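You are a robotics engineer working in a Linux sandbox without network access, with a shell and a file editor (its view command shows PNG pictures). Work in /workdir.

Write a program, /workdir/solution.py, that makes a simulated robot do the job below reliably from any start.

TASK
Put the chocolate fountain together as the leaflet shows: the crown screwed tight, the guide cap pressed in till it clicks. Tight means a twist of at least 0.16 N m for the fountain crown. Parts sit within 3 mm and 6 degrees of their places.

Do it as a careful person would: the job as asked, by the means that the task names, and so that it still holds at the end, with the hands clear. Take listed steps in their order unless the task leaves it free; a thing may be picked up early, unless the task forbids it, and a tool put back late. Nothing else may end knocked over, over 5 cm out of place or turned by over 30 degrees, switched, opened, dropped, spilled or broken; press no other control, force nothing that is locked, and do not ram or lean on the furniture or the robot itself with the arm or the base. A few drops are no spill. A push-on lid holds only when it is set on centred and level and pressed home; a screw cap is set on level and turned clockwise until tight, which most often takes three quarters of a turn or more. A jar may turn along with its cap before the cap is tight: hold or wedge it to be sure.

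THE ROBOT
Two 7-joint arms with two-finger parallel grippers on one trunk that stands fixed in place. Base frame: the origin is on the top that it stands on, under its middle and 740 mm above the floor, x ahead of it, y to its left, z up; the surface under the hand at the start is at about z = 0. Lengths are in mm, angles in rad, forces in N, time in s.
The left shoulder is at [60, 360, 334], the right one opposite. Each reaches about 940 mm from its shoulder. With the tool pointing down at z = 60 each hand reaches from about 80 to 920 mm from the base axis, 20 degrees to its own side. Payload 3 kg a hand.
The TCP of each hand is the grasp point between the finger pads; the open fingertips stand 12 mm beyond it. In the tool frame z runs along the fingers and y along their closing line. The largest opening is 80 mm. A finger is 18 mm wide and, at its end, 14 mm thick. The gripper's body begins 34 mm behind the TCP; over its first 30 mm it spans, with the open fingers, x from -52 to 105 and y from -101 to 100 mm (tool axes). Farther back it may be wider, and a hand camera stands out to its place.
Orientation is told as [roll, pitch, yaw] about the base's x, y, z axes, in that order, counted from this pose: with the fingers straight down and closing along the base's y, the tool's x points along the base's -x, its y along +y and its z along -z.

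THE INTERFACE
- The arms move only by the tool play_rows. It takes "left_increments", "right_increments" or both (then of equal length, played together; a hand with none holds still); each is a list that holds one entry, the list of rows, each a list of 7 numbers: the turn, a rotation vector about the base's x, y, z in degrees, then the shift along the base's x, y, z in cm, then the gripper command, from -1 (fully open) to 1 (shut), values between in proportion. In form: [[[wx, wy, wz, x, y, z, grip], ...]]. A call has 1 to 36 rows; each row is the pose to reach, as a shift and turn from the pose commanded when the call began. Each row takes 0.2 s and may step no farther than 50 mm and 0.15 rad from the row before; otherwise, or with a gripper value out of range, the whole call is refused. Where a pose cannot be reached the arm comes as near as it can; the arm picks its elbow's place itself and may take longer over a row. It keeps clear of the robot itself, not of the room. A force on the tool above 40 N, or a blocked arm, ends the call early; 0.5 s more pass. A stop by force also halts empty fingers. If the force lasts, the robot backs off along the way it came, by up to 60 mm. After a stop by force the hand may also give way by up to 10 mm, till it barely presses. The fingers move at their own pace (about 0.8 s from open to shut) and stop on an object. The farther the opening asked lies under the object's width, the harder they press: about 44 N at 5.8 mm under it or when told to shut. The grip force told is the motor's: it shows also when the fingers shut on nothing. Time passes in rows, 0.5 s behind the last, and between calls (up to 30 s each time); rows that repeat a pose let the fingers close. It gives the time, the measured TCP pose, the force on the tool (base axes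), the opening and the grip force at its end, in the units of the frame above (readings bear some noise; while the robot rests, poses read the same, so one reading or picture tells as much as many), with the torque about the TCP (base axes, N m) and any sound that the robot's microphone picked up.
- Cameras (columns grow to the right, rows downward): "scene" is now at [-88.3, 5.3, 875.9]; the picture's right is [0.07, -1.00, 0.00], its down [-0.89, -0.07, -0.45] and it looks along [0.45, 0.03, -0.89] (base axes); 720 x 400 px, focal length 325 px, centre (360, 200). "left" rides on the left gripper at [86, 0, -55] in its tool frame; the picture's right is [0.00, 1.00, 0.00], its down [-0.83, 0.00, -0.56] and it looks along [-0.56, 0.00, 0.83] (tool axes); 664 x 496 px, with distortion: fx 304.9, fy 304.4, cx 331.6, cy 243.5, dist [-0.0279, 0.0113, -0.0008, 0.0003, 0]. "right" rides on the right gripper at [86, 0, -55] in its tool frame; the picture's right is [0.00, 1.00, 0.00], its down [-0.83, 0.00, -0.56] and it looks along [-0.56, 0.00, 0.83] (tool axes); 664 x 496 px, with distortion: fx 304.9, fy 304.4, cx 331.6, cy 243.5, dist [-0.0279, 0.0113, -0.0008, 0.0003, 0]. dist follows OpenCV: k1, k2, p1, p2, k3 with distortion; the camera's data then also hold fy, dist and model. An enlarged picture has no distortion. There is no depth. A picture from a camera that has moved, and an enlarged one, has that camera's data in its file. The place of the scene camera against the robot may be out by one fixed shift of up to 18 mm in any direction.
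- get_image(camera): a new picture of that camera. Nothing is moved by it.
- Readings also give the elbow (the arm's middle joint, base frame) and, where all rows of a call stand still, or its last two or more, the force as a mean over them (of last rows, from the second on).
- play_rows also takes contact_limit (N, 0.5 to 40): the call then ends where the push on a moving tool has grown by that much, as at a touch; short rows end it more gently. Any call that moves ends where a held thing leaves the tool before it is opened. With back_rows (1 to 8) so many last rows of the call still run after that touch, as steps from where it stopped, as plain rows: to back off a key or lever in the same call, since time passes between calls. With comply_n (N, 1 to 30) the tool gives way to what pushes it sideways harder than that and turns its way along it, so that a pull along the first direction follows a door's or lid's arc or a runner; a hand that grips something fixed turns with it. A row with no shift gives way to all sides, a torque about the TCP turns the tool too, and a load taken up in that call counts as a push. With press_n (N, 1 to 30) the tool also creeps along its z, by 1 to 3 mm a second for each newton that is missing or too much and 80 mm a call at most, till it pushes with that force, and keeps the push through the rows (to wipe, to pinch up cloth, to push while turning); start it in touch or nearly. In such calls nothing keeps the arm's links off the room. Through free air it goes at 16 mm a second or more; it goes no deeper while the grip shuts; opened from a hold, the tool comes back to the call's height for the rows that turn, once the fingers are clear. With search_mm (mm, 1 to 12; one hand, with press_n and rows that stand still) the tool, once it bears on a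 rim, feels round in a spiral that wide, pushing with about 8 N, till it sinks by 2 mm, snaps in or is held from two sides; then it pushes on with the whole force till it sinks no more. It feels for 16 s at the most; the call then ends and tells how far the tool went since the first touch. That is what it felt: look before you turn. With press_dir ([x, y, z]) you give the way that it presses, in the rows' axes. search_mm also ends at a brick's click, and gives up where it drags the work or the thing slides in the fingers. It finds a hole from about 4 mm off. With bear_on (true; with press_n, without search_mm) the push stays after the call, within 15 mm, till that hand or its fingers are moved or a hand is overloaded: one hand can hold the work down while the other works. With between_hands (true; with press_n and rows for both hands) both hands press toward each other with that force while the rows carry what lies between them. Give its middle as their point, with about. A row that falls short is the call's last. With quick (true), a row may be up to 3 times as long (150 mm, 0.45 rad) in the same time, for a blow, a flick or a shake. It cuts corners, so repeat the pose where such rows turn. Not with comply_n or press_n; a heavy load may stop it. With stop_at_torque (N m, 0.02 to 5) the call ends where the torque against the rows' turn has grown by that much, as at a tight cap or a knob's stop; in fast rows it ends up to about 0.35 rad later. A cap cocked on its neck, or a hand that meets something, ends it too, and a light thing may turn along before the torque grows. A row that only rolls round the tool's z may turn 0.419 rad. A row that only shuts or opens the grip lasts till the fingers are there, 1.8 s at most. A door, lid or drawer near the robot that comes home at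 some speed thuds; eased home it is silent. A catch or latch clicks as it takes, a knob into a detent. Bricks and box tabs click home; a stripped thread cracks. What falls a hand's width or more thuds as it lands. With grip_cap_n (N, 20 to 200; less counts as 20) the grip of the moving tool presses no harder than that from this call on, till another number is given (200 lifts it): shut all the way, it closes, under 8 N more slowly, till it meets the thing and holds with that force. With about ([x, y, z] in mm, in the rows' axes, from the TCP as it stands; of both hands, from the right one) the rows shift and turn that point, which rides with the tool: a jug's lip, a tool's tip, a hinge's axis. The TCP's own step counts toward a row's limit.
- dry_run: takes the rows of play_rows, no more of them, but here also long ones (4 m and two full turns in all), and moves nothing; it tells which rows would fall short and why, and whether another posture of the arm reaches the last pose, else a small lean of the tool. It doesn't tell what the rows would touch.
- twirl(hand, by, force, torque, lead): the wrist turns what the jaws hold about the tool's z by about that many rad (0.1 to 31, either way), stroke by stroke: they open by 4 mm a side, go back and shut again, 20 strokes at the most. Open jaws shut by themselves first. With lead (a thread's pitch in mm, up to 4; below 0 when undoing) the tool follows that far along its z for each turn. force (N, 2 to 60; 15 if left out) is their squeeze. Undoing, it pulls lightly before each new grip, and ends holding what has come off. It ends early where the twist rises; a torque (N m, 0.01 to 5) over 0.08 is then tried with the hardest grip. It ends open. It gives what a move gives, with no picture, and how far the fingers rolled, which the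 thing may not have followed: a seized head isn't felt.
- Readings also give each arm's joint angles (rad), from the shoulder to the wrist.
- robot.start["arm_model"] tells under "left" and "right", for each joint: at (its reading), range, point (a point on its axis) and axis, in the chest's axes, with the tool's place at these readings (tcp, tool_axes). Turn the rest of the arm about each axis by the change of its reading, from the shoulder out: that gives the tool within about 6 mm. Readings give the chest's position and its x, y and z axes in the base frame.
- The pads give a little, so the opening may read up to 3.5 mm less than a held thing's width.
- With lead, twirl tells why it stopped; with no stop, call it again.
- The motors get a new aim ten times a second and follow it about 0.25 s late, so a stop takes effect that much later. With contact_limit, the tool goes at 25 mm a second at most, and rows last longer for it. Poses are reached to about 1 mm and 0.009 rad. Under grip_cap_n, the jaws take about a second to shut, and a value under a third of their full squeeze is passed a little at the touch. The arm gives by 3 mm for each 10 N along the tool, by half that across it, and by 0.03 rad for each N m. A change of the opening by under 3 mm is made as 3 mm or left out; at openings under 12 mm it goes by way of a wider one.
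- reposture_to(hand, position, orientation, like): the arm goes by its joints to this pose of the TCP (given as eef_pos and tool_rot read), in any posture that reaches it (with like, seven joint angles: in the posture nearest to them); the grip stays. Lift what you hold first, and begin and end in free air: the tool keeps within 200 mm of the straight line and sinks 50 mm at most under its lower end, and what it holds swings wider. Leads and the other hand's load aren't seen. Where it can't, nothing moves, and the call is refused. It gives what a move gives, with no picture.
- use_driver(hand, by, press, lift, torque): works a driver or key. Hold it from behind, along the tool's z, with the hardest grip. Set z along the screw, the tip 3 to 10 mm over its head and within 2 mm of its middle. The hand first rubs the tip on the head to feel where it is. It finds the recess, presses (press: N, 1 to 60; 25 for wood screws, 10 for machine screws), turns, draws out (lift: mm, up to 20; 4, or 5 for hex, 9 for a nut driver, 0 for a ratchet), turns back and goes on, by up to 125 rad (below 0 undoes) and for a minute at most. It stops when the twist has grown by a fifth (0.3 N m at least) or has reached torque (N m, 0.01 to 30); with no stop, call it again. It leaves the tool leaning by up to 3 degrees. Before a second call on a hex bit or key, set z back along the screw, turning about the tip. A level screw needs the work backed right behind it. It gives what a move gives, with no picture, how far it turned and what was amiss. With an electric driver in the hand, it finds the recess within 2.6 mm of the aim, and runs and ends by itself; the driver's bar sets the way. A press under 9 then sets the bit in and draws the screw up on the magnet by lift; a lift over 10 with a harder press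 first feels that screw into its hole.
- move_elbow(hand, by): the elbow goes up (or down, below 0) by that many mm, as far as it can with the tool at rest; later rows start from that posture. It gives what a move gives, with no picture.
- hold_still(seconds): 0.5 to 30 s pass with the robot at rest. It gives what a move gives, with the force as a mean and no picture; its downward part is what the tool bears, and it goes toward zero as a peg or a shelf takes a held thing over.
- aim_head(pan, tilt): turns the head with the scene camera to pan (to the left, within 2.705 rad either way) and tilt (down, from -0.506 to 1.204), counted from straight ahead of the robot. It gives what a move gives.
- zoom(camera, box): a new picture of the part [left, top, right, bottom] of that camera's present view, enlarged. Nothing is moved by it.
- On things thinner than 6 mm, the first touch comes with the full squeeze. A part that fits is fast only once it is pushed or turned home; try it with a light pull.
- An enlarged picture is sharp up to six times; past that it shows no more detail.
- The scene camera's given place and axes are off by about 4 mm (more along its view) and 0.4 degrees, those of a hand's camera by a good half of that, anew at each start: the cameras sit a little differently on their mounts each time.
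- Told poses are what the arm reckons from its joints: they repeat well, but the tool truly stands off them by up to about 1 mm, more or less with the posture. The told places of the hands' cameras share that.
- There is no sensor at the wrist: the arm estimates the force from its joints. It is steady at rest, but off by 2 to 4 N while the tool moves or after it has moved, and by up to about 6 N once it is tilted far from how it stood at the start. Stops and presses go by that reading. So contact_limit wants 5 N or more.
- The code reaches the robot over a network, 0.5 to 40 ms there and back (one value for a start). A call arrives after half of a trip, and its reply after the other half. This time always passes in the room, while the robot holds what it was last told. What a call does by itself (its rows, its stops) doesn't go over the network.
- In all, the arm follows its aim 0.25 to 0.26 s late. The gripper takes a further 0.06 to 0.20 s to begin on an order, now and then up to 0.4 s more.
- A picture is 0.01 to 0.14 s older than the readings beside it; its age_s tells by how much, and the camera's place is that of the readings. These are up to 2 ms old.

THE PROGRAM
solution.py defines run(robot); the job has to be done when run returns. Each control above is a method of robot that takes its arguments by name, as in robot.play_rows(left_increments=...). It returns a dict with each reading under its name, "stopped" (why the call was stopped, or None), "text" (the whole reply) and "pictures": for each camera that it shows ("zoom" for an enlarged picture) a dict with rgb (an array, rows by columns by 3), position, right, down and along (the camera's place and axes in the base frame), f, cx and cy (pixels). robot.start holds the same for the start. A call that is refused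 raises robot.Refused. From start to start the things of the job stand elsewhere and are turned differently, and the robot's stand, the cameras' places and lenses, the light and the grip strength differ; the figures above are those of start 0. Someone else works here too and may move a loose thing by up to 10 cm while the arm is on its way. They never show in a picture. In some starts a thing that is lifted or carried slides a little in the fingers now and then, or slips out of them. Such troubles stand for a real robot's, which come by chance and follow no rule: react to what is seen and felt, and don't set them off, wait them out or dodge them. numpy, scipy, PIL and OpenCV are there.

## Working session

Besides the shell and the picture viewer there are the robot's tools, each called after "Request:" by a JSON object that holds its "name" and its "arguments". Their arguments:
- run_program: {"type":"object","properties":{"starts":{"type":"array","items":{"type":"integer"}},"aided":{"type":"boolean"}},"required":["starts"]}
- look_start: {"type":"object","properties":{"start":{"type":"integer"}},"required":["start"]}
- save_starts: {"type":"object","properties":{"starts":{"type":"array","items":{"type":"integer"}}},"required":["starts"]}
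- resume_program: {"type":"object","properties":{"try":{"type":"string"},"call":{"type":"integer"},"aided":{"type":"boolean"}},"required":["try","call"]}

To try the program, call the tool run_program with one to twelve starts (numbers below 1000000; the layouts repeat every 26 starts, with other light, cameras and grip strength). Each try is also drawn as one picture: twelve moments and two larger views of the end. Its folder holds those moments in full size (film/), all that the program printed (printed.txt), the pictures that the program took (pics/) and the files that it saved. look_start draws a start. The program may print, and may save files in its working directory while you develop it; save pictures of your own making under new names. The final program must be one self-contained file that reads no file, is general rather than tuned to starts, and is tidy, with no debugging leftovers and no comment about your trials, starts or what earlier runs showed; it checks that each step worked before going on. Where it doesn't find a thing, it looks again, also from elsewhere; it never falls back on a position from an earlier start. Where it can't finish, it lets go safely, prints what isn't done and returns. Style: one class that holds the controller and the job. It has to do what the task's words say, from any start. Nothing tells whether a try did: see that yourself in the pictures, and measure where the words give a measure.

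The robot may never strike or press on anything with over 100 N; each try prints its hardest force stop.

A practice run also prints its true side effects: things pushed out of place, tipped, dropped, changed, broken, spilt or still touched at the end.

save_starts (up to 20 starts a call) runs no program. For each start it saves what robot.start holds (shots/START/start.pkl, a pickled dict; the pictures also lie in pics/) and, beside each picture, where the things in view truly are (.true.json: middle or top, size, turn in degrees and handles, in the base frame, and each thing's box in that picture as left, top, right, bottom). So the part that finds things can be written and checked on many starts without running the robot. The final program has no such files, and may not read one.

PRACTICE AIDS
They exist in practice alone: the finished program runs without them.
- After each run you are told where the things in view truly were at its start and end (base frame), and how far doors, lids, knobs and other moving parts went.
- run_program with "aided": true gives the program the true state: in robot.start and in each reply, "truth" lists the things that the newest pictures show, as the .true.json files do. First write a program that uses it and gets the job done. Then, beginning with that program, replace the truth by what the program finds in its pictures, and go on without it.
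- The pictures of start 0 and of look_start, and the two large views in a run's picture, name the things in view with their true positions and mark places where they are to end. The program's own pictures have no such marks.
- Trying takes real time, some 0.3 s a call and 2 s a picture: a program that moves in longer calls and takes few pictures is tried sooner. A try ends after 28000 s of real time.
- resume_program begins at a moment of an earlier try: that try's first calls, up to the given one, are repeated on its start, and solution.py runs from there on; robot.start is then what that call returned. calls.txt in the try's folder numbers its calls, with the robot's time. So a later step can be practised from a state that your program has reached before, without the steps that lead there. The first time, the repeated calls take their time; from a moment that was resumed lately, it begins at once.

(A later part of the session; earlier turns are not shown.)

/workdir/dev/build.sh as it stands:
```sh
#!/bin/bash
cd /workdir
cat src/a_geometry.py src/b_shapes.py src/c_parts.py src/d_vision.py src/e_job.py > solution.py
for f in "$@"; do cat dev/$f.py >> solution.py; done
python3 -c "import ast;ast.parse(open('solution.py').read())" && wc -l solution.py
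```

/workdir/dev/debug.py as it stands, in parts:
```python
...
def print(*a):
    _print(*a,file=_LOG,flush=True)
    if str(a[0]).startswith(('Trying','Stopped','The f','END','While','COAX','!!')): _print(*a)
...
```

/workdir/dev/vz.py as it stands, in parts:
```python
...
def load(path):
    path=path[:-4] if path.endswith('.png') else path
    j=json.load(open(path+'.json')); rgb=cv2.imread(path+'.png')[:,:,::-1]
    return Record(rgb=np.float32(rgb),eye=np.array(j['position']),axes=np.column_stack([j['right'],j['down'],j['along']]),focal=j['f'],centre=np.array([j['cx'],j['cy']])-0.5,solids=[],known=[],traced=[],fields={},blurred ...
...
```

```bash
cd /workdir; dev/build.sh; for s in 216 219 211 249; do echo == $s; grep -E "wring|seat -?[0-9.]+ #.*(small|crown|cap)|crown rel|heard" runs/041_start$s/log.txt | cut -c1-170; done
```

```text
1401 solution.py
== 216
seat 2.4 #219 t394 small tier [474.9 -49.5 177.4] tilt 0.2 yaw 6.3 m[0.79]  ERR [1.0 -0.5 -0.1] tilt 0.0
   wring [180.4 44.0 9.0] {} -> [178.5 4.9]
   wring [178.5 44.0 9.0] {} -> [178.5 4.9]
seat 0.3 #236 t424 small tier [473.9 -48.5 175.3] tilt 0.1 yaw 6.3 m[0.81]  ERR [0.9 0.5 0.8] tilt 0.0
seat 6.0 #258 t456 crown [474.7 -49.2 217.0] tilt 0.1 yaw -36.5 m[0.91]  ERR [0.7 -0.2 -0.0] tilt 0.0
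   crown rel yaw 230
   wring [225.0 5.0 11.0] {} -> [222.5 4.9]
   wring [222.5 5.0 11.0] {} -> [221.3 4.9]
   wring [221.3 5.0 11.0] {} -> [219.8 4.9]
   wring [219.8 5.0 11.0] {} -> [218.1 4.9]
   wring [218.1 5.0 11.0] {} -> [217.8 4.9]
   wring [217.8 5.0 30.0 1.5] {} -> [217.1 1.5]
   wring [217.8 5.0 30.0 1.5] {'stop_at_torque': 0.256} -> [217.1 1.5]
   wring [217.8 5.0 30.0 1.5] {'stop_at_torque': 0.256} -> [217.4 0.4]
seat -0.3 #313 t542 crown [475.4 -49.7 210.7] tilt 0.1 yaw -36.5 m[0.85]  ERR [1.4 -0.8 -0.3] tilt 0.0
   crown rel yaw 231
seat 0.5 #334 t569 cap [475.5 -49.9 223.7] tilt 0.1 yaw -35.4 m[0.82]  ERR [1.6 -0.9 -0.8] tilt 0.0
   #339 {'press_n': 18} pos [475.5, -49.4, 263.5] F [-1.4, 2.0, 16.5] T [-0.15, 0.25, 0.15] gap 0.0  ['heard: snap']
seat -0.8 #342 t579 cap [475.9 -49.7 222.4] tilt 0.1 yaw -35.4 m[0.84]  ERR [1.9 -0.7 -0.1] tilt 0.0
== 219
seat -0.1 #187 t339 small tier [431.2 -102.2 174.9] tilt 0.2 yaw -55.5 m[0.85]  ERR [0.2 0.7 0.4] tilt 0.0
   wring [177.9 44.0 9.0] {} -> [177.8 4.9]
   wring [177.8 44.0 9.0] {} -> [177.7 4.9]
seat -0.3 #204 t369 small tier [432.7 -102.4 174.7] tilt 0.4 yaw -55.5 m[0.80]  ERR [0.6 0.6 0.2] tilt 0.0
seat 5.7 #225 t399 crown [431.4 -102.1 216.7] tilt 0.1 yaw -42.7 m[0.92]  ERR [0.4 0.9 -0.3] tilt 0.0
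   crown rel yaw 225
   wring [224.7 5.0 11.0] {} -> [221.6 4.9]
   wring [221.6 5.0 11.0] {} -> [220.3 4.9]
   wring [220.3 5.0 11.0] {} -> [218.6 4.9]
   wring [218.6 5.0 11.0] {} -> [217.3 4.9]
   wring [217.3 5.0 11.0] {} -> [217.4 4.9]
   wring [217.4 5.0 30.0 1.5] {} -> [217.0 1.5]
   wring [217.4 5.0 30.0 1.5] {'stop_at_torque': 0.256} -> [217.2 1.5]
   wring [217.4 5.0 30.0 1.5] {'stop_at_torque': 0.256} -> [217.2 1.5]
   wring [217.4 5.0 30.0 1.5] {'stop_at_torque': 0.256} -> [218.5 0.7]
seat -0.6 #288 t495 crown [432.2 -102.0 210.4] tilt 0.0 yaw -42.7 m[0.87]  ERR [1.2 1.0 -0.6] tilt 0.0
   crown rel yaw 225
seat 0.4 #308 t522 cap [432.2 -102.1 223.6] tilt 0.1 yaw -57.0 m[0.92]  ERR [0.2 0.9 -0.9] tilt 0.0
   #313 {'press_n': 18} pos [432.1, -102.2, 263.9] F [-1.8, 1.1, 18.1] T [0.39, 0.22, -0.05] gap 0.0  ['heard: snap']
seat -0.7 #316 t533 cap [432.4 -102.0 222.5] tilt 0.1 yaw -57.0 m[0.94]  ERR [1.4 1.0 -0.0] tilt 0.0
== 211
seat -1.3 #206 t385 small tier [476.0 -60.6 173.8] tilt 0.4 yaw 6.0 m[0.74]  ERR [-0.0 -0.5 -0.7] tilt 0.0
   wring [176.7 44.0 9.0] {} -> [178.7 4.9]
   wring [178.7 44.0 9.0] {} -> [178.4 4.9]
seat -0.4 #223 t415 small tier [476.2 -59.5 174.6] tilt 0.3 yaw 6.0 m[0.80]  ERR [0.2 0.5 0.1] tilt 0.0
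seat 5.2 #251 t465 crown [475.5 -60.2 216.2] tilt 0.5 yaw -24.9 m[0.92]  ERR [0.5 -1.3 -0.8] tilt 0.0
   crown rel yaw 126
   wring [224.2 5.0 11.0] {} -> [222.6 4.9]
   wring [222.6 5.0 11.0] {} -> [221.0 4.9]
   wring [221.0 5.0 11.0] {} -> [219.5 4.9]
   wring [219.5 5.0 11.0] {} -> [217.7 4.9]
   wring [217.7 5.0 11.0] {} -> [217.8 4.9]
   wring [217.8 5.0 30.0 1.5] {} -> [217.3 1.5]
   wring [217.8 5.0 30.0 1.5] {'stop_at_torque': 0.256} -> [217.6 1.5]
   wring [217.8 5.0 30.0 1.5] {'stop_at_torque': 0.256} -> [217.6 1.5]
   wring [217.8 5.0 30.0 1.5] {'stop_at_torque': 0.256} -> [218.8 0.3]
seat -0.9 #314 t561 crown [475.9 -60.2 210.1] tilt 0.5 yaw -24.9 m[0.88]  ERR [0.9 -1.3 -0.9] tilt 0.0
   crown rel yaw 125
seat 0.3 #334 t587 cap [476.4 -60.2 223.5] tilt 0.4 yaw -39.3 m[0.89]  ERR [0.4 -1.3 -1.0] tilt 0.0
   #339 {'press_n': 18} pos [476.7, -61.1, 264.1] F [-2.1, 2.7, 17.8] T [0.04, 0.15, 0.08] gap 0.0  ['heard: snap']
seat -1.0 #342 t598 cap [476.5 -60.5 222.2] tilt 0.4 yaw -39.3 m[0.92]  ERR [0.5 -1.7 -0.3] tilt 0.0
== 249
seat 0.0 #209 t377 small tier [652.6 -267.0 171.5] tilt 6.0 yaw -20.2 m[0.87]  ERR [0.5 -1.0 -0.1] tilt 6.0
   wring [178.0 44.0 9.0] {} -> [178.3 4.9]
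   wring [178.3 44.0 9.0] {} -> [178.4 4.9]
seat -0.2 #226 t407 small tier [652.9 -267.5 171.3] tilt 5.9 yaw -20.2 m[0.77]  ERR [-0.3 -0.5 -0.3] tilt 6.0
seat 5.0 #247 t435 crown [657.6 -268.1 212.2] tilt 5.9 yaw -38.4 m[0.92]  ERR [-0.1 -1.1 -0.8] tilt 6.0
   crown rel yaw 77
   wring [224.0 5.0 11.0] {} -> [222.5 4.9]
   wring [222.5 5.0 11.0] {} -> [221.7 4.9]
   wring [221.7 5.0 11.0] {} -> [219.8 4.9]
   wring [219.8 5.0 11.0] {} -> [218.2 4.9]
   wring [218.2 5.0 11.0] {} -> [218.4 4.9]
   wring [218.4 5.0 30.0 1.5] {} -> [218.0 1.5]
   wring [218.4 5.0 30.0 1.5] {'stop_at_torque': 0.256} -> [219.0 0.1]
seat -0.5 #296 t514 crown [656.8 -267.1 206.7] tilt 6.1 yaw -38.4 m[0.85]  ERR [0.1 -0.1 -0.3] tilt 6.0
   crown rel yaw 83
seat 0.2 #334 t574 cap [658.3 -267.2 219.6] tilt 5.9 yaw -55.1 m[0.93]  ERR [0.8 -0.2 -1.0] tilt 6.0
   #340 {'press_n': 30} pos [663.9, -267.5, 260.4] F [1.1, 1.0, 28.8] T [-0.33, 0.35, 0.11] gap 0.0  ['heard: snap']
seat -0.9 #343 t586 cap [658.1 -266.8 218.5] tilt 6.0 yaw -55.1 m[0.93]  ERR [0.7 0.2 -1.1] tilt 6.0
```

```bash
cd /workdir && sed -n 1,40p runs/041_start211/log.txt | cut -c1-260; sed -n 28,42p runs/041_start211/calls.txt
```

```text
stock #8 base[476 -60] coup? auge[447 -249] tube[408 -322] larg[437 260] spac[627 -186] midd[400 126] spac[444 -415]T16 smal[620 97] crow[539 220] cap[538 292] real 105
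inspect #10 t50 base [476.8 -58.3 10.9] tilt 0.0 yaw -1.9 m[0.91]  ERR [1.8 0.7 -1.1] tilt 0.0 TOP [] yaw -0.9
inspect #12 t56 base [475.9 -57.3 11.1] tilt 0.0 yaw -1.6 m[0.92]  ERR [0.9 1.7 -0.9] tilt 0.0 TOP [] yaw -0.6
inspect #14 t62 base [474.9 -58.5 10.6] tilt 0.0 yaw 0.2 m[0.86]  ERR [-0.1 0.5 -1.4] tilt 0.0 TOP [] yaw 1.2
lens error right [-0.95 0.24 1.12]
stock #16 base[476 -58] coup[595 -73]? auge[446 -247]? tube[408 -321] larg[437 261] spac[629 -184] midd[401 122] spac[444 -414]T16 smal[619 96] crow[539 216] cap[537 293] real 256
inspect #18 t81 base [475.9 -58.7 12.0] tilt 0.0 yaw -1.6 m[0.89]  ERR [0.9 0.3 0.0] tilt 0.0 TOP [] yaw -0.6
stock #20 base[476 -59] coup[606 -58] auge[446 -247]? tube[408 -321] larg[437 261] spac[625 -184] midd[401 122] spac[444 -414]T16 smal[618 96] crow[539 216] cap[537 293] real 323
   reaches right [610 -60 28] [-0.30 0.21 -0.93] roll -1.2 True
   reaches right [611 -58 29] [-0.36 0.05 -0.93] roll -1.7 True
   reaches right [611 -57 29] [-0.36 -0.00 -0.93] roll -1.9 True
inspect #25 t97 coupling [604.7 -55.9 12.8] tilt 0.0 yaw -7.6 m[0.86]  ERR [0.7 2.1 -5.2] tilt 0.0 yaw 0.4
   reaches right [609 -59 29] [-0.30 0.21 -0.93] roll -1.2 True
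   reaches right [610 -57 29] [-0.36 0.05 -0.93] roll -1.7 True
   reaches right [610 -56 29] [-0.36 -0.00 -0.93] roll -1.9 True
grasp right cost 8.3 tool tilt 0.37 roll -1.9 lean 0.37 room 22 strain 0.4 elbow [308.0, -307.1, 539.8] q [0.1 0.7 0.5 1.9 -0.4 0.7 -1.9]
!! set aside #32 drive coupling lean 0.37
   matches [0.88]
hold #33 t106 coupling [605.1 -55.4 52.9] tilt 0.8 yaw -7.6 m[0.88]  ERR [0.0 1.7 -5.1] tilt 1.0 yaw 0.4
    in hand [1.2 -0.2 16.4] was [1.4 -0.0 16.6] axis [-21.3 -0.4] gap 20.9
   reaches right [562 -298 28] [-0.05 0.37 -0.93] roll -0.8 True
!! #36 stopped in row 7 (right hand): the force on the tool passed its limit at 40 N (the readings are from after the stop); the commanded pose is now the measured one
   #36 {'contact_limit': 7} pos [562.9, -298.1, 28.0] F [0.9, 1.7, 1.1] T [0.04, 0.33, 0.07] gap 20.9 stopped in row 7 (right hand): the force on the tool passed its limit at 40 N (the readings are from after the stop); the commanded pose is now the measured o
   #37 {'contact_limit': 7} pos [563.0, -298.1, 28.0] F [0.6, 1.5, 1.2] T [0.02, 0.31, 0.04] gap 20.9 touch []
release #37 at -71.7 over seat tilt 0.00 F [0.6, 1.5, 1.2]
stock #42 base[476 -59] coup[564 -297] auge[446 -247]? tube[408 -321] larg[437 261] spac[627 -184] midd[401 122] spac[441 -410]T15 smal[618 96] crow[539 216] cap[537 293] real 484
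inspect #44 t129 coupling [562.8 -292.9 12.0] tilt 0.0 yaw -89.9 m[0.91]  ERR [0.8 2.1 -6.0] tilt 0.0 yaw 0.1
grasp right cost 0.0 tool tilt 0.00 roll 0.8 lean 0.00 room 32 strain 0.0 elbow [250.9, -409.9, 594.0] q [-0.5 0.4 0.5 2.3 -0.5 0.5 0.3]
   matches [0.88]
top #50 t140 base [475.7 -57.8 12.0] tilt 0.0 yaw -0.8 m[0.88]  ERR [0.7 1.2 0.0] tilt 0.0 TOP [] yaw 0.2
   matches [0.89]
hold #51 t140 coupling [515.6 -55.0 123.7] tilt 0.4 yaw -1.5 m[0.89]  ERR [-0.4 1.9 -6.3] tilt 1.0 yaw 0.5
    in hand [0.8 -0.8 15.1] was [0.2 0.0 15.9] axis [0.6 -0.3] gap 21.0
   #55 {'contact_limit': 7} pos [474.5, -56.8, 99.2] F [0.5, 0.8, 0.0] T [-0.06, 0.11, 0.18] gap 21.0 touch []
release #55 at 0.1 over seat tilt 0.00 F [0.5, 0.8, 0.0]
seat -0.2 #60 t152 coupling [475.2 -58.3 83.8] tilt 0.4 yaw -1.1 m[0.88]  ERR [-0.8 0.6 -6.2] tilt 0.0 yaw 0.9
stock #62 foun[476 -58] auge[444 -249] tube[408 -322] larg[437 261] spac[627 -184] midd[401 122] spac[441 -410]T15 smal[618 96] crow[539 216] cap[537 293] real 645
inspect #65 t162 auger [444.3 -245.7 11.1] tilt 0.0 yaw -86.3 m[0.90]  ERR [0.3 -1.7 -0.9] tilt 0.0 yaw 2.7
grasp right cost 0.0 tool tilt 0.00 roll -0.8 lean 0.00 room 24 strain 0.0 elbow [60.1, -276.9, 650.1] q [-0.6 -0.3 1.0 2.7 0.4 0.7 -1.9]
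   matches [0.89 0.93]
28 99.3 s dry_run
29 101.5 s play_rows
30 103.7 s play_rows
31 104.6 s play_rows
32 106.3 s play_rows
33 106.3 s zoom
34 108.3 s dry_run
35 111.7 s play_rows
36 113.6 s play_rows
37 114.5 s play_rows
38 115.3 s play_rows
39 116.2 s play_rows
40 117.5 s play_rows
41 121.3 s play_rows
42 121.3 s zoom
```

```bash
cd /workdir && for d in runs/03[0-6]_start*; do x=$(grep "crown rel yaw" $d/log.txt 2>/dev/null | awk '{print $4}' | tr '\n' ' '); [ -n "$x" ] && echo $d $x; done; cat runs/040_start211/printed.txt | cut -c1-220; grep -E "#2[5-9][0-9]|#30[0-9]|#31[0-3]" runs/041_start216/log.txt | cut -c1-200
```

```text
runs/030_start46 259 258
runs/030_start52 141 126
runs/030_start57 221 221
runs/030_start61 221 224
runs/030_start67 80 92
runs/030_start69 218 218
runs/030_start71 115 115
runs/032_start67 68 68
runs/034_start106 300 299
runs/034_start110 26 27
runs/034_start116 1 1
runs/034_start118 329 319
runs/035_start107 138 138
runs/035_start119 72 71
runs/035_start121 224 229
runs/035_start122 145 145
runs/035_start123 107 107
runs/035_start124 260 260
runs/035_start125 111 113
runs/035_start130 149 148
runs/036_start146 51 55
start right #1 [477.3 -60.1 253.1] [-0.004 0.007 -2.423] F [-1.1 0.1 -0.2] T [0.11 -0.08 0.07] gap 36.0 0.2 ba[476 -59 55] y-91 t0 tu[476 -59 146] y-172 t0 sm[476 -59 192] y-81 t0 cr[476 -59 224] y-8 t0
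  pressed 11 #7 [477.1 -59.6 244.3] [0.004 0.003 -2.423] F [-1.1 0.7 9.7] T [0.04 0.01 0.14] gap 5.5 0.1 
spun 4.9 {} #9 [476.6 -59.6 243.3] [-0.002 -0.009 -1.037] F [-3.7 1.4 9.7] T [-0.15 0.00 0.00] gap 4.6 0.1 ba[476 -59 55] y-91 t0 tu[477 -59 146] y-85 t0 sm[477 -59 193] y9 t0 cr[477 -59 224] y78 t0
  pressed 11 #14 [478.0 -59.8 244.3] [-0.004 0.010 -2.419] F [-2.0 0.4 11.7] T [0.01 -0.16 0.05] gap 5.5 0.1 
spun 4.9 {} #16 [478.5 -59.8 243.4] [0.005 -0.006 -1.039] F [-2.8 -0.7 12.8] T [-0.06 0.14 0.06] gap 4.6 0.0 ba[476 -59 55] y-91 t0 tu[477 -59 146] y3 t1 sm[478 -60 193] y100 t1 cr[478 -59 224] y166 t1
  pressed 11 #21 [477.5 -58.8 244.1] [0.000 0.011 -2.426] F [-1.2 0.5 10.6] T [-0.01 -0.03 0.21] gap 5.5 0.0 
spun 4.9 {} #23 [476.8 -59.1 243.4] [0.008 -0.003 -1.040] F [-1.8 -0.6 10.3] T [-0.14 0.16 0.12] gap 4.6 0.1 ba[476 -59 55] y-91 t0 tu[477 -59 146] y91 t0 sm[477 -59 193] y-168 t0 cr[477 -59 224] y-106 t0
  pressed 30 #28 [476.5 -59.0 242.3] [-0.033 -0.002 2.162] F [3.1 3.0 26.7] T [0.38 -0.07 0.22] gap 4.6 0.1 
spun 1.5 {} #30 [476.2 -59.4 242.3] [0.010 -0.047 0.663] F [0.3 1.6 27.2] T [-0.19 -0.36 0.13] gap 2.3 0.0 ba[476 -59 55] y-91 t0 tu[476 -59 146] y22 t0 sm[476 -59 192] y123 t0 cr[477 -59 224] y171 t0
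  pressed 30 #36 [476.4 -59.7 242.3] [-0.035 -0.004 2.160] F [-1.8 4.5 28.4] T [0.17 -0.21 0.06] gap 4.2 0.1 
spun 0.3 {'stop_at_torque': 0.256} #38 [476.6 -60.3 243.0] [-0.038 -0.018 1.896] F [-1.3 0.9 3.1] T [-0.05 0.05 0.11] gap 3.5 0.1 ba[476 -59 55] y-91 t0 tu[476 -60 146] y13 t0 sm[476 -60 193] y113 t0 cr[477 -60 224] y160
  pressed 30 #44 [476.4 -59.8 242.5] [-0.030 0.002 2.166] F [-1.6 5.1 28.6] T [0.06 -0.23 0.06] gap 3.8 0.1 
spun 0.7 {'stop_at_torque': 0.256} #46 [476.5 -60.1 243.5] [-0.019 -0.033 1.459] F [-0.5 1.0 3.5] T [-0.02 0.09 0.03] gap 4.6 0.0 ba[476 -59 55] y-91 t0 tu[476 -60 146] y-26 t1 sm[477 -60 193] y75 t1 cr[477 -60 224] y120
  pressed 30 #52 [476.5 -59.4 242.5] [0.005 0.024 -2.417] F [0.5 1.3 27.7] T [0.18 0.16 0.11] gap 4.8 0.0 
spun 4.9 {} #54 [476.2 -59.2 242.4] [0.024 -0.023 -1.032] F [-3.1 1.8 30.2] T [-0.35 0.15 0.20] gap 2.9 0.0 ba[476 -59 55] y-91 t0 tu[476 -59 146] y65 t0 sm[476 -60 192] y169 t0 cr[476 -59 224] y-149 t0
  pressed 30 #59 [479.3 -59.1 242.8] [0.003 0.021 -2.428] F [-3.1 -0.6 27.7] T [-0.08 -0.14 0.22] gap 4.9 0.2 
spun 4.9 {} #61 [478.9 -58.8 242.6] [0.016 -0.017 -1.031] F [-5.6 -1.1 30.3] T [-0.29 0.13 0.19] gap 2.8 0.1 ba[476 -59 55] y-91 t0 tu[477 -59 146] y160 t1 sm[478 -59 193] y-94 t1 cr[479 -59 224] y-54 t1
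end #63 [477.6 -60.7 246.3] [0.010 -0.012 -1.037] F [-1.5 0.7 -0.7] T [0.01 -0.09 -0.05] gap 5.9 0.2 ba[476 -59 55] y-91 t0 tu[477 -59 146] y160 t0 sm[477 -59 193] y-95 t0 cr[477 -59 224] y-54 t0
   #252 {'contact_limit': 7} pos [473.6, -50.6, 241.0] F [-0.1, -1.1, 0.7] T [-0.02, -0.02, 0.09] gap 47.1 touch []
   #253 {'contact_limit': 7} pos [473.6, -50.8, 241.0] F [0.1, -0.6, 1.4] T [-0.04, -0.05, 0.05] gap 47.1 touch []
release #253 at 5.6 over seat tilt 0.00 F [0.1, -0.6, 1.4]
seat 6.0 #258 t456 crown [474.7 -49.2 217.0] tilt 0.1 yaw -36.5 m[0.91]  ERR [0.7 -0.2 -0.0] tilt 0.0
   #265 {'press_n': 11} pos [475.1, -50.5, 246.5] F [0.2, 0.0, 10.4] T [-0.06, 0.34, 0.03] gap 4.2  []
   #271 {'press_n': 11} pos [475.5, -50.6, 245.3] F [-1.0, 0.7, 13.1] T [-0.1, 0.41, 0.08] gap 4.6  []
   #277 {'press_n': 11} pos [475.5, -50.1, 243.8] F [-2.1, 0.5, 11.0] T [-0.16, 0.28, 0.04] gap 4.6  []
   #283 {'press_n': 11} pos [475.1, -49.7, 242.1] F [-1.3, -0.1, 9.9] T [-0.16, 0.3, -0.03] gap 4.2  []
   #288 {'press_n': 11} pos [474.8, -50.2, 241.8] F [-2.1, 1.3, 10.4] T [0.0, 0.22, 0.12] gap 4.2  []
   #309 {'press_n': 30, 'stop_at_torque': 0.256} pos [475.0, -49.7, 241.4] F [-0.9, 0.1, 2.4] T [-0.1, 0.16, -0.05] gap 3.4 stopped in row 2 (left hand): the torque grew by the amount asked; the comma
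seat -0.3 #313 t542 crown [475.4 -49.7 210.7] tilt 0.1 yaw -36.5 m[0.85]  ERR [1.4 -0.8 -0.3] tilt 0.0
```

```bash
cd /workdir && cat runs/026*/printed.txt | cut -c1-220 | head -50; cat runs/029*/printed.txt | cut -c1-220 | head -40;  ls runs/041_start216; cat runs/041_start216/pics/$(ls runs/041_start216/pics | grep true | tail -1) | head -c 1500
```

```text
   #9 {'press_n': 8} pos [494.6, -30.0, 227.8] F [-0.1, 0.7, 6.3] T [-0.26, 0.03, 0.07] gap 40.0  []
spun #10 [494.6 -30.0 227.8] F [-0.1 0.7 6.3] T [-0.26 0.03 0.07] gap 40.0 tu[495 -30 146] y-118 t0 sm[495 -29 192] y152 t0 cr[495 -30 228] y-140 t0 rel 338
  eased by 2.6 in 1
open #14 [494.8 -28.6 230.4] F [-1.6 2.3 -0.3] T [-0.08 -0.44 0.09] gap 62.9 tu[495 -30 146] y-117 t0 sm[496 -29 192] y152 t0 cr[495 -30 228] y-140 t0 rel 337
   #20 {'press_n': 8} pos [494.5, -29.9, 253.7] F [-1.9, 2.5, 7.1] T [0.09, -0.05, 0.13] gap 35.9  []
   #21 {'press_n': 8} pos [495.0, -30.6, 252.1] F [0.0, 0.6, 7.0] T [-0.03, -0.26, 0.03] gap 36.2  []
spun 8 #22 [495.0 -30.6 252.1] F [0.0 0.6 7.0] T [-0.03 -0.26 0.03] gap 36.2 tu[495 -30 146] y-120 t0 sm[495 -30 192] y149 t0 cr[495 -30 227] y-59 t0 rel 61
lifted #24 [494.5 -29.4 255.4] F [0.7 1.1 -0.3] T [-0.08 -0.06 0.17] gap 35.9 tu[495 -31 146] y-120 t0 sm[495 -30 192] y150 t0 cr[495 -31 227] y-59 t0 rel 61
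   twist -0.14 windup 0.0020 time 6.6
   #28 {'press_n': 8} pos [494.0, -29.9, 252.0] F [-1.4, 3.4, 8.2] T [-0.01, -0.03, 0.18] gap 36.2  []
   #29 {'press_n': 8} pos [494.6, -30.2, 250.6] F [0.0, 2.5, 8.4] T [-0.07, -0.27, 0.14] gap 35.9  []
spun 8 #30 [494.6 -30.2 250.6] F [0.0 2.5 8.4] T [-0.07 -0.27 0.14] gap 35.9 tu[495 -31 146] y-121 t0 sm[496 -30 192] y149 t0 cr[495 -31 225] y26 t0 rel 147
lifted #32 [494.2 -29.4 254.0] F [-0.3 1.7 1.4] T [-0.06 -0.13 0.04] gap 35.9 tu[495 -31 146] y-121 t0 sm[496 -30 192] y149 t0 cr[495 -31 225] y26 t0 rel 147
   twist 0.10 windup 0.0050 time 6.7
   #36 {'press_n': 8} pos [495.4, -28.8, 250.4] F [0.1, 2.8, 7.1] T [0.03, -0.02, 0.09] gap 36.2  []
   #37 {'press_n': 8} pos [494.4, -29.5, 249.3] F [-1.8, 2.1, 8.3] T [-0.15, -0.16, 0.03] gap 35.9  []
spun 8 #38 [494.4 -29.5 249.3] F [-1.8 2.1 8.3] T [-0.15 -0.16 0.03] gap 35.9 tu[496 -30 146] y-160 t0 sm[496 -30 192] y110 t0 cr[496 -30 224] y116 t0 rel 276
lifted #40 [494.6 -28.9 252.5] F [0.1 2.2 -0.6] T [-0.06 -0.11 0.04] gap 35.9 tu[496 -30 146] y-160 t0 sm[496 -30 192] y110 t0 cr[496 -30 224] y116 t0 rel 276
   twist -0.01 windup 0.0020 time 6.7
   #44 {'press_n': 30} pos [496.0, -30.4, 249.2] F [-4.2, 5.9, 31.0] T [0.1, 0.07, 0.13] gap 36.5  []
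   #45 {'press_n': 30} pos [495.4, -31.3, 249.9] F [-4.5, 4.7, 29.6] T [-0.13, 0.31, 0.16] gap 36.2  []
spun 30 #46 [495.4 -31.3 249.9] F [-4.5 4.7 29.6] T [-0.13 0.31 0.16] gap 36.2 tu[497 -32 147] y-42 t2 sm[498 -32 193] y-129 t2 cr[499 -33 224] y-147 t2 rel 255
lifted #48 [494.5 -28.9 252.4] F [-0.2 1.3 0.2] T [-0.05 -0.17 0.08] gap 35.9 tu[495 -30 146] y-42 t0 sm[496 -30 192] y-129 t0 cr[495 -30 224] y-147 t0 rel 255
   twist 0.08 windup 0.0000 time 6.7
   #52 {'press_n': 30} pos [495.7, -30.0, 249.2] F [-4.2, 6.6, 29.5] T [0.06, 0.25, 0.16] gap 36.2  []
   #53 {'press_n': 30} pos [494.9, -31.2, 249.6] F [-3.6, 4.8, 30.5] T [0.14, 0.05, 0.18] gap 36.2  []
spun 30 #54 [494.9 -31.2 249.6] F [-3.6 4.8 30.5] T [0.14 0.05 0.18] gap 36.2 tu[497 -31 146] y55 t1 sm[497 -32 193] y-27 t1 cr[497 -32 224] y-51 t1 rel 254
lifted #56 [494.0 -29.5 252.3] F [0.2 0.9 0.5] T [-0.07 -0.22 0.01] gap 35.9 tu[496 -30 146] y55 t0 sm[495 -30 192] y-27 t0 cr[496 -30 224] y-51 t0 rel 254
   twist 0.17 windup -0.0050 time 6.6
   #60 {'press_n': 30} pos [495.1, -29.5, 249.2] F [-4.1, 5.0, 29.1] T [0.06, 0.2, 0.12] gap 36.7  []
   #61 {'press_n': 30} pos [495.3, -30.8, 249.1] F [-4.7, 3.0, 29.8] T [0.22, -0.2, 0.15] gap 36.5  []
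spun 30 #62 [495.3 -30.8 249.1] F [-4.7 3.0 29.8] T [0.22 -0.20 0.15] gap 36.5 tu[496 -30 146] y135 t0 sm[496 -31 192] y58 t0 cr[496 -30 224] y29 t0 rel 254
lifted #64 [494.2 -29.1 252.1] F [0.3 0.9 0.0] T [-0.05 -0.13 0.03] gap 35.9 tu[496 -30 146] y135 t0 sm[496 -30 192] y58 t0 cr[496 -30 224] y29 t0 rel 254
   twist 0.12 windup -0.0030 time 6.7
   #68 {'press_n': 30} pos [496.1, -30.0, 249.2] F [-5.3, 5.7, 30.7] T [0.1, 0.16, 0.18] gap 35.1  []
   #69 {'press_n': 30} pos [496.0, -30.7, 249.2] F [-5.0, 3.5, 29.2] T [0.12, 0.14, 0.08] gap 36.5  []
spun 30 #70 [496.0 -30.7 249.2] F [-5.0 3.5 29.2] T [0.12 0.14 0.08] gap 36.5 tu[496 -31 146] y-145 t0 sm[497 -31 193] y144 t0 cr[497 -31 224] y110 t0 rel 255
lifted #72 [494.7 -28.9 251.7] F [0.1 0.8 1.1] T [-0.02 -0.06 0.03] gap 35.9 tu[496 -30 146] y-145 t0 sm[496 -30 192] y144 t0 cr[496 -30 224] y110 t0 rel 255
   twist 0.05 windup -0.0040 time 6.6
up #74 [494.7 -28.6 281.8] F [0.1 2.7 0.5] T [-0.24 -0.03 0.05] gap 35.9 tu[496 -30 146] y-145 t0 sm[496 -30 192] y144 t0 cr[496 -30 224] y110 t0 rel 255
   #6 {'press_n': 8} pos [494.8, -29.3, 255.1] F [-1.5, 2.3, 8.8] T [-0.03, -0.04, 0.1] gap 36.2  []
   #7 {'press_n': 8} pos [494.7, -29.9, 253.9] F [0.5, -0.6, 7.9] T [-0.27, 0.01, 0.22] gap 36.5  []
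spun 8 #8 [494.7 -29.9 253.9] F [0.5 -0.6 7.9] T [-0.27 0.01 0.22] gap 36.5 tu[495 -30 146] y-117 t0 sm[495 -29 193] y152 t0 cr[494 -29 228] y-137 t0 rel 340
   #13 {'press_n': 8} pos [496.1, -29.6, 253.8] F [-0.6, 2.1, 8.7] T [-0.08, -0.13, 0.07] gap 36.2  []
   #14 {'press_n': 8} pos [494.6, -30.4, 252.3] F [-0.4, 0.6, 6.3] T [-0.24, -0.22, -0.03] gap 36.2  []
spun 8 #15 [494.6 -30.4 252.3] F [-0.4 0.6 6.3] T [-0.24 -0.22 -0.03] gap 36.2 tu[495 -30 146] y-121 t0 sm[496 -29 192] y149 t0 cr[495 -29 227] y-53 t0 rel 68
   #20 {'press_n': 8} pos [495.2, -29.8, 252.2] F [-1.5, 2.0, 8.3] T [0.06, -0.15, 0.17] gap 36.2  []
   #21 {'press_n': 8} pos [495.1, -29.7, 250.4] F [0.1, 3.0, 8.8] T [-0.06, -0.04, 0.04] gap 36.2  []
spun 8 #22 [495.1 -29.7 250.4] F [0.1 3.0 8.8] T [-0.06 -0.04 0.04] gap 36.2 tu[496 -30 146] y-123 t0 sm[496 -30 192] y147 t0 cr[496 -30 225] y30 t0 rel 153
   #27 {'press_n': 30} pos [495.4, -30.0, 250.3] F [-3.9, 6.1, 30.4] T [-0.01, 0.32, -0.05] gap 36.7  []
   #28 {'press_n': 30} pos [495.2, -29.8, 250.2] F [-0.7, 3.9, 29.4] T [-0.17, 0.1, -0.03] gap 36.7  []
   #29 {'press_n': 30} pos [494.8, -30.6, 249.0] F [-1.3, 3.1, 30.9] T [0.01, 0.06, 0.33] gap 36.7  []
spun 30 #30 [494.8 -30.6 249.0] F [-1.3 3.1 30.9] T [0.01 0.06 0.33] gap 36.7 tu[495 -30 146] y-154 t0 sm[496 -30 192] y117 t0 cr[495 -30 224] y109 t0 rel 263
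   #36 {'press_n': 30} pos [495.5, -29.8, 249.0] F [-5.5, 6.3, 30.0] T [0.14, 0.14, 0.15] gap 36.2  []
   #37 {'press_n': 30} pos [495.1, -29.6, 249.0] F [-4.2, 5.7, 29.4] T [0.18, 0.01, 0.11] gap 36.2  []
   #38 {'press_n': 30, 'stop_at_torque': 0.16} pos [495.3, -29.6, 249.2] F [-0.5, 2.1, 1.9] T [-0.11, -0.22, 0.14] gap 36.2 stopped in row 2 (left hand): the torque grew by the amount asked; the commanded pose is now the
CHECK 30 0.16 turned 0.03 T 0.13 0.11 0.14 stopped in row 2 (left hand): the torque grew by the amount asked; the commanded pose is now the measured one ['stopped in row 2 (left hand): the torque grew by the amount asked
   #43 {'press_n': 30} pos [495.8, -30.0, 249.1] F [-3.2, 4.7, 29.5] T [0.22, 0.23, 0.17] gap 36.2  []
   #44 {'press_n': 30} pos [495.1, -29.6, 248.9] F [1.0, 2.5, 28.4] T [0.2, 0.17, 0.23] gap 36.2  []
   #45 {'press_n': 30, 'stop_at_torque': 0.22} pos [495.5, -30.4, 249.5] F [0.4, 2.3, 3.0] T [-0.14, -0.01, 0.21] gap 36.2 stopped in row 4 (left hand): the torque grew by the amount asked; the commanded pose is now the 
CHECK 30 0.22 turned 0.40 T 0.24 0.23 0.21 stopped in row 4 (left hand): the torque grew by the amount asked; the commanded pose is now the measured one ['stopped in row 4 (left hand): the torque grew by the amount asked
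   #50 {'press_n': 30} pos [496.0, -30.6, 249.2] F [-4.8, 5.1, 29.0] T [0.08, 0.02, 0.13] gap 36.2  []
   #51 {'press_n': 30} pos [494.6, -29.6, 248.9] F [-2.1, 2.1, 29.6] T [0.04, 0.0, 0.15] gap 36.2  []
   #52 {'press_n': 30, 'stop_at_torque': 0.28} pos [494.5, -30.0, 249.2] F [0.0, 1.6, 4.5] T [-0.15, 0.09, 0.18] gap 36.2 stopped in row 2 (left hand): the torque grew by the amount asked; the commanded pose is now the m
CHECK 30 0.28 turned 0.14 T 0.07 0.15 0.18 stopped in row 2 (left hand): the torque grew by the amount asked; the commanded pose is now the measured one ['stopped in row 2 (left hand): the torque grew by the amount asked
   #57 {'press_n': 30} pos [496.0, -29.9, 249.3] F [-2.8, 6.7, 29.2] T [0.04, -0.11, 0.17] gap 36.2  []
   #58 {'press_n': 30} pos [495.5, -29.5, 249.2] F [-0.2, 6.0, 28.8] T [0.04, -0.13, 0.15] gap 36.2  []
   #59 {'press_n': 30, 'stop_at_torque': 0.34} pos [494.4, -30.5, 249.3] F [1.3, 0.7, 2.6] T [-0.04, 0.08, 0.21] gap 36.2 stopped in row 3 (left hand): the torque grew by the amount asked; the commanded pose is now the m
CHECK 30 0.34 turned 0.26 T 0.16 0.15 0.21 stopped in row 3 (left hand): the torque grew by the amount asked; the commanded pose is now the measured one ['stopped in row 3 (left hand): the torque grew by the amount asked
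   #64 {'press_n': 8} pos [495.0, -29.5, 249.2] F [-2.5, 1.9, 8.6] T [-0.02, -0.13, 0.15] gap 36.2  []
   #65 {'press_n': 8, 'stop_at_torque': 0.16} pos [494.7, -30.4, 249.4] F [-1.1, -0.6, 5.9] T [-0.11, -0.21, 0.12] gap 36.2  []
CHECK 8 0.16 turned 1.04 T 0.19 0.15 0.12 None []
   #70 {'press_n': 8} pos [494.7, -29.2, 249.3] F [-0.5, 1.9, 7.7] T [-0.03, -0.02, 0.2] gap 35.9  []
   #71 {'press_n': 8, 'stop_at_torque': 0.12} pos [495.4, -29.3, 249.2] F [-1.6, 2.1, 7.4] T [-0.06, -0.29, 0.21] gap 36.2  []
CHECK 8 0.12 turned 1.04 T 0.05 0.20 0.21 None []
up #74 [494.4 -28.9 282.8] F [0.0 1.6 1.2] T [-0.10 -0.12 -0.01] gap 36.2 tu[495 -30 146] y85 t0 sm[495 -30 192] y-3 t0 cr[495 -30 224] y-20 t0 rel 255
calls.txt
film
film.png
log.txt
pics
printed.txt
solution.pycat: runs/041_start216/pics/: Is a directory
```

```bash
cd /workdir && for d in runs/03[0-7]_start* runs/041_start*; do inj=$(grep -c "scratch\|x5\|x6\|inject" $d/solution.py); echo "$d inj=$inj: $(grep -E "Trying|Stopped|examine|The fountain" $d/printed.txt | cut -c1-95 | sed 's/Trying again: the //; s/The fountain is together.*/OK/' | head -8 | tr '\n' '|')"; done
```

```text
runs/030_start46 inj=2: Trying again: no hand can get at the drive coupling.|middle tier slipped out.|OK|
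runs/030_start52 inj=2: small tier is not where it was.|right hand did not get there (stopped in row 6 (left hand): the arm was block|OK|
runs/030_start57 inj=2: OK|
runs/030_start61 inj=2: spacer slipped out.|crown slipped out.|OK|
runs/030_start66 inj=2: drive coupling can't be found.|drive coupling can't be found.|drive coupling can't be found.|drive coupling can't be found.|drive coupling can't be found.|Stopped: the drive coupling can't be found. Not done: drive coupling, auger, riser tube, large |
runs/030_start67 inj=2: fountain's top can't be made out.|OK|
runs/030_start69 inj=2: guide cap slipped out.|OK|
runs/030_start71 inj=2: middle tier is not where it was.|OK|
runs/031_start78 inj=3: 
runs/031_start80 inj=3: 
runs/031_start81 inj=3: 
runs/031_start84 inj=3: 
runs/031_start90 inj=3: 
runs/031_start92 inj=3: 
runs/031_start95 inj=3: 
runs/031_start98 inj=3: 
runs/032_start52 inj=6: auger slipped out.|large tier slipped out.|!! examine True at [332 64 31] -> #110 t214 large tier [338.1 64.8 51.5] tilt 165.4 yaw -0.5 m[|!! examine True at [332 61 35] -> #116 t232 large tier [337.3 64.0 52.0] tilt 165.7 yaw -0.5 m[|Trying again: no hand can get at the large tier.|!! examine True at [332 62 36] -> #126 t256 large tier [338.0 64.8 52.0] tilt 165.2 yaw -0.5 m[|Trying again: no hand can get at the large tier.|!! examine True at [331 62 36] -> #136 t275 large tier [338.0 64.8 51.7] tilt 165.3 yaw -0.5 m[|
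runs/032_start66 inj=6: drive coupling is not where it was.|drive coupling is not where it was.|drive coupling is not where it was.|Trying again: no hand can get at the drive coupling.|Trying again: no hand can get at the drive coupling.|drive coupling is not where it was.|Trying again: no hand can get at the drive coupling.|Stopped: no hand can get at the drive coupling. Not done: drive coupling, auger, riser tube, la|
runs/032_start67 inj=6: large tier slipped out.|spacer is not where it was.|!! examine True at [511 -516 18] -> #186 t335 spacer [512.6 -509.2 -0.1] tilt 0.1 yaw -0.0 m[0.|guide cap slipped out.|OK|
runs/032_start84 inj=6: auger slipped out.|spacer slipped out.|!! examine True at [578 -124 29] -> #169 t324 spacer [581.3 -134.6 31.0] tilt 89.8 yaw 17.0 m[0|!! examine True at [578 -125 31] -> #180 t338 spacer [581.4 -134.7 31.4] tilt 89.8 yaw 17.0 m[0|!! examine True at [563 -275 31] -> #209 t382 spacer [560.1 -284.4 30.9] tilt 89.9 yaw -15.7 m[|hand met something on its way to the spacer.|!! examine True at [563 -275 31] -> #226 t419 spacer [560.3 -284.3 31.1] tilt 89.9 yaw -15.8 m[|hand met something on its way to the spacer.|
runs/033_start84 inj=3: 
runs/034_start106 inj=2: riser tube slipped out.|spacer slipped out.|OK|
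runs/034_start110 inj=2: OK|
runs/034_start116 inj=2: crown slipped out.|!! examine False at [388 120 36] -> #212 t408 crown [385.5 100.2 17.0] tilt 62.7 yaw 0.2 m[0.35|!! examine True at [573 189 33] -> #216 t430 crown [565.1 178.8 31.5] tilt 79.0 yaw -29.5 m[0.8|!! examine True at [573 189 34] -> #225 t452 crown [565.2 178.6 31.7] tilt 79.0 yaw -29.5 m[0.8|OK|
runs/034_start118 inj=2: left hand did not get there (out of reach).|OK|
runs/035_start107 inj=2: riser tube did not go on.|riser tube did not go on.|riser tube did not go on.|spacer slipped out.|spacer is not where it was.|OK|
runs/035_start119 inj=2: OK|
runs/035_start121 inj=2: crown is not where it was.|OK|
runs/035_start122 inj=2: small tier did not go on.|small tier did not go on.|OK|
runs/035_start123 inj=2: OK|
runs/035_start124 inj=2: OK|
runs/035_start125 inj=2: OK|
runs/035_start130 inj=2: OK|
runs/036_start131 inj=3: auger is off its seat.|riser tube slipped out.|!! examine True at [499 114 22] -> #101 t204 auger [521.7 46.7 22.7] tilt 89.8 yaw -159.4 m[0.8|!! examine True at [500 108 23] -> #108 t225 auger [521.7 46.6 22.8] tilt 89.9 yaw -159.7 m[0.9|!! examine True at [537 -237 23] -> #129 t268 auger [531.2 -301.5 23.0] tilt 89.6 yaw 176.1 m[0|!! examine True at [538 -236 21] -> #150 t310 auger [554.5 -299.5 22.0] tilt 89.5 yaw -163.9 m[|!! examine True at [537 -238 23] -> #176 t362 auger [472.5 -232.6 23.0] tilt 90.3 yaw 84.5 m[0.|Stopped: 'enough'. Not done: spacer, middle tier, spacer, small tier, crown, guide cap|
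runs/036_start135 inj=3: drive coupling slipped out.|!! examine True at [610 -80 22] -> #35 t96 coupling [602.1 -76.4 22.9] tilt 89.9 yaw -87.8 m[0.|!! examine True at [608 -79 23] -> #47 t116 coupling [602.2 -76.1 22.7] tilt 90.0 yaw -113.3 m[|auger is off its seat.|Stopped: 'enough'. Not done: spacer, middle tier, spacer, small tier, crown, guide cap|
runs/036_start143 inj=3: !! examine False at [465 -123 76] -> #77 t150 auger [457.1 -179.2 12.2] tilt 87.4 yaw -0.9 m[0.|auger can't be made out.|!! examine True at [381 -195 22] -> #87 t196 auger [394.3 -257.8 22.6] tilt 90.0 yaw -168.0 m[0|!! examine True at [380 -193 22] -> #94 t224 auger [394.4 -257.7 23.1] tilt 90.0 yaw -167.8 m[0|Trying again: no hand can get at the auger.|!! examine True at [382 -195 22] -> #112 t280 auger [395.4 -258.5 23.3] tilt 90.4 yaw -169.4 m[|Trying again: no hand can get at the auger.|!! examine True at [382 -195 22] -> #123 t317 auger [395.2 -258.4 23.4] tilt 90.4 yaw -169.3 m[|
runs/036_start146 inj=3: right hand did not get there (out of reach).|spot for the auger is not free.|spot for the auger is not free.|spot for the auger is not free.|spot for the auger is not free.|spot for the auger is not free.|spot for the auger is not free.|large tier slipped out.|
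runs/037_start211 inj=2: fingertips slid off what they were turning.|fingertips slid off what they were turning.|OK|
runs/037_start212 inj=2: OK|
runs/037_start215 inj=2: auger slipped out.|OK|
runs/037_start216 inj=2: large tier slipped out.|large tier can't be found.|large tier can't be found.|large tier slipped out.|large tier can't be made out.|large tier can't be made out.|large tier can't be made out.|large tier can't be made out.|
runs/037_start217 inj=2: large tier slipped out.|OK|
runs/037_start218 inj=2: OK|
runs/037_start219 inj=2: OK|
runs/037_start221 inj=2: drive coupling is not where it was.|OK|
runs/037_start230 inj=2: fingertips slid off what they were turning.|OK|
runs/037_start231 inj=2: OK|
runs/037_start232 inj=2: riser tube slipped out.|small tier is not where it was.|OK|
runs/037_start233 inj=2: OK|
runs/041_start211 inj=2: OK|
runs/041_start216 inj=2: middle tier slipped out.|OK|
runs/041_start219 inj=2: OK|
runs/041_start249 inj=2: middle tier is not where it was.|OK|
```

```bash
cd /workdir && cat dev/x5.py | head -70; python3 - <<'E'
import json,glob
for f in sorted(glob.glob('runs/031_*/pics.json')):
    J=json.load(open(f)); print(f,type(J),len(J)); 
    print(str(J[0] if isinstance(J,list) else list(J.items())[0])[:600]); break
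E
cat dev/x6.py; cat runs/031_start78/printed.txt | cut -c1-200 | head -30
```

```text
# scratch: drop parts in mid-carry and take pictures of them
import json as _j
class Drops(FountainBuilder):
    def truths(s,key):
        return [t for t in s.lastT if key in t['name']]
    def look(s,*a,**k):
        v=FountainBuilder.look(s,*a,**k); s.pics.append(dict(n=s.n,tag=s.tag,truth=s.lastT,tool=s.tool().tolist(),arm=s.arm.name,gap=s.gap())); _j.dump(s.pics,open('pics.json','w')); return v
    def key(s,shape): return shape.name.split()[-1] if 'tier' not in shape.name else shape.name
    def run(s):
        s.pics=[]; s.tag='survey'; s.survey(); rng=np.random.default_rng(int(s.readings['left_eef_pos'][0]*10+s.fountain.pose[0,3]*10))
        s.measure_base(); s.tag='coupling'
        s.look(s.fountain.pose[:3,3],400)
        T=s.truths('coupling')
        if T:
            c=T[0]['centre']; s.parts[0].pose=pose((c[0],c[1],12),Z*np.radians(T[0]['yaw'])); s.parts[0].seen=True
            for roll in (0.8,-1.2): s.overlook(s.parts[0].pose[:3,3],roll)
        for k in (0,1,2,4,8,9,7):
            part=s.parts[k]; key=s.key(part.shape)
            try:
                s.tag='take '+key
                arm,grasp=s.plan_grasp(part,s.arms); s.use(arm)
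                s.locate=lambda thing:None
                s.take(part)
                goal=s.plan_setting(s.fountain.pose@pose(Z*(110 if k<2 else 240)),8)[1]; goal=moved(goal,(part.shape.radius+28)*goal[:3,1])
                ways=[]; s.move=lambda way,step=45: ways.append(way); s.travel(goal); del s.move
                poses=[s.tool()]
                for g in ways[0]:
                    last=poses[-1]; sh,tu=(g-last)[:3,3],turn_between(last,g); n=1+int(max(np.linalg.norm(sh)/45,np.linalg.norm(tu)/0.14))
                    poses+=[moved(last,sh*x,tu*x) for x in np.arange(1,n+1)/n]
                poses=poses[:36]; at=int(rng.uniform(0.15,0.85)*len(poses)); o=poses[0]
                rows=[[*np.degrees(turn_between(o,w)),*(w-o)[:3,3]/10,1 if i<at else -1] for i,w in enumerate(poses[1:])]
                s.call('play_rows',**{s.arm.name+'_increments':[np.array(rows).tolist()]}); s.held=None; s.arm.opening=80
                frm=poses[min(at+1,len(poses)-1)][:3,3]
                s.tag='over '+key; part.seen=False; part.pose=pose((*frm[:2],12)); s.overlook(frm,0.8)
                T=s.truths(key)
                if not T: print('!! lost',key,_f(frm,0)); continue
                t=min(T,key=lambda t:np.linalg.norm(np.array(t['centre'])[:2]-frm[:2])); c=np.array(t['centre'],float)
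                print('!! drop',key,'row %d/%d'%(at,len(poses)),'from',_f(frm,0),'->',t['centre'],'tilt',t['tilt'],'yaw',t['yaw'],'r from base %.0f'%np.linalg.norm((c-s.fountain.pose[:3,3])[:2]))
                part.pose=pose((c[0],c[1],12))
                if t['tilt']>5:
                    s.tag='close '+key; s.travel(s.viewpoint(c,140 if k not in(1,2) else 190,0,0)); s.look(c,np.hypot(part.shape.radius,part.shape.height/2)+12)
            except RuntimeError as e:
                print('!!',key,e); s.held=None; s.back_off()
        s.tag='stations'
        for p in s.stations(): s.overlook(p,0.8)
        s.park(); s.tag='tiles'; s.look((400,0,0),450,'scene')
        for p in s.stations(): s.look(p,215,'scene')
        print('END #%d t%.0f real %.0f'%(s.n,s.readings['time'],_time.time()-s.t0))
def run(robot): Drops(robot).run()
runs/031_start78/pics.json <class 'list'> 39
{'n': 5, 'tag': 'survey', 'truth': [{'name': 'fountain base', 'centre': [441.0, -29.0, 55.0], 'size': [161.0, 161.0, 86.0], 'yaw': 135.0, 'tilt': 0, 'foot_top_z': [12.0, 98.0]}, {'name': 'drive coupling', 'centre': [553.0, 68.0, 25.0], 'size': [22.0, 22.0, 26.0], 'yaw': -145.0, 'tilt': 0, 'foot_top_z': [12.0, 38.0]}, {'name': 'white auger', 'centre': [539.0, -213.0, 77.0], 'size': [22.0, 22.0, 130.0], 'yaw': 135.0, 'tilt': 0, 'foot_top_z': [12.0, 142.0]}, {'name': 'riser tube', 'centre': [670.0, -193.0, 86.0], 'size': [50.0, 50.0, 148.0], 'yaw': -50.0, 'tilt': 0, 'foot_top_z': [12.0, 160.0]}, 

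# scratch: the whole job, with some parts let go of in mid-carry
class Drops(FountainBuilder):
    P=0.3; SEED=0
    def aim(s,part,above):
        if not hasattr(s,'rng'): s.rng=np.random.default_rng(s.SEED+int(abs(s.robot.start['left_eef_pos'][0])*10))
        if not hasattr(part,'tested'): part.tested=True; s.inject=s.rng.random()<s.P
        FountainBuilder.aim(s,part,above)
    def move(s,way,step=45):
        if not (getattr(s,'inject',0) and s.held): return FountainBuilder.move(s,way,step)
        s.inject=False; poses=[s.tool()]
        for g in way:
            last=poses[-1]; sh,tu=(g-last)[:3,3],turn_between(last,g); n=1+int(max(np.linalg.norm(sh)/45,np.linalg.norm(tu)/0.14))
            poses+=[moved(last,sh*x,tu*x) for x in np.arange(1,n+1)/n]
        poses=poses[:35]; at=int(s.rng.uniform(0.25,0.95)*len(poses)); o=poses[0]; poses=(poses+poses[-1:]*2)[:at+4]
        rows=[[*np.degrees(turn_between(o,w)),*(w-o)[:3,3]/10,1 if i<at else -1] for i,w in enumerate(poses[1:37])]
        s.call('play_rows',**{s.arm.name+'_increments':[np.array(rows).tolist()]}); s.arm.opening=80
        print('!! DROP #%d'%s.n,s.held.shape.name,'row %d'%at,'from',_f(poses[at+1][:3,3],0),'base',_f(s.fountain.pose[:2,3],0))
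        s.lose_part()
def run(robot): Drops(robot).run()
!! #38 thud
!! drop coupling row 4/9 from [519 15 147] -> [535.0, 35.0, 23.0] tilt 90 yaw 105.0 r from base 114
!! #50 thud
!! drop auger row 6/10 from [493 -69 244] -> [572.0, -169.0, 23.0] tilt 90 yaw -135.0 r from base 193
!! #63 thud
!! drop tube row 7/15 from [540 -70 320] -> [557.0, -79.0, 86.0] tilt 0 yaw -31.0 r from base 127
!! drop spacer row 1/10 from [468 -170 116] -> [474.0, -194.0, 22.0] tilt 0 yaw 113.0 r from base 169
!! #81 thud
!! drop crown row 5/12 from [365 78 183] -> [368.0, 79.0, 25.0] tilt 0 yaw 133.0 r from base 129
!! drop cap row 2/13 from [305 204 115] -> [300.0, 209.0, 27.0] tilt 0 yaw 52.0 r from base 275
!! drop small tier row 2/10 from [401 107 135] -> [405.0, 122.0, 30.0] tilt 0 yaw 165.0 r from base 154
END #112 t248 real 876
```

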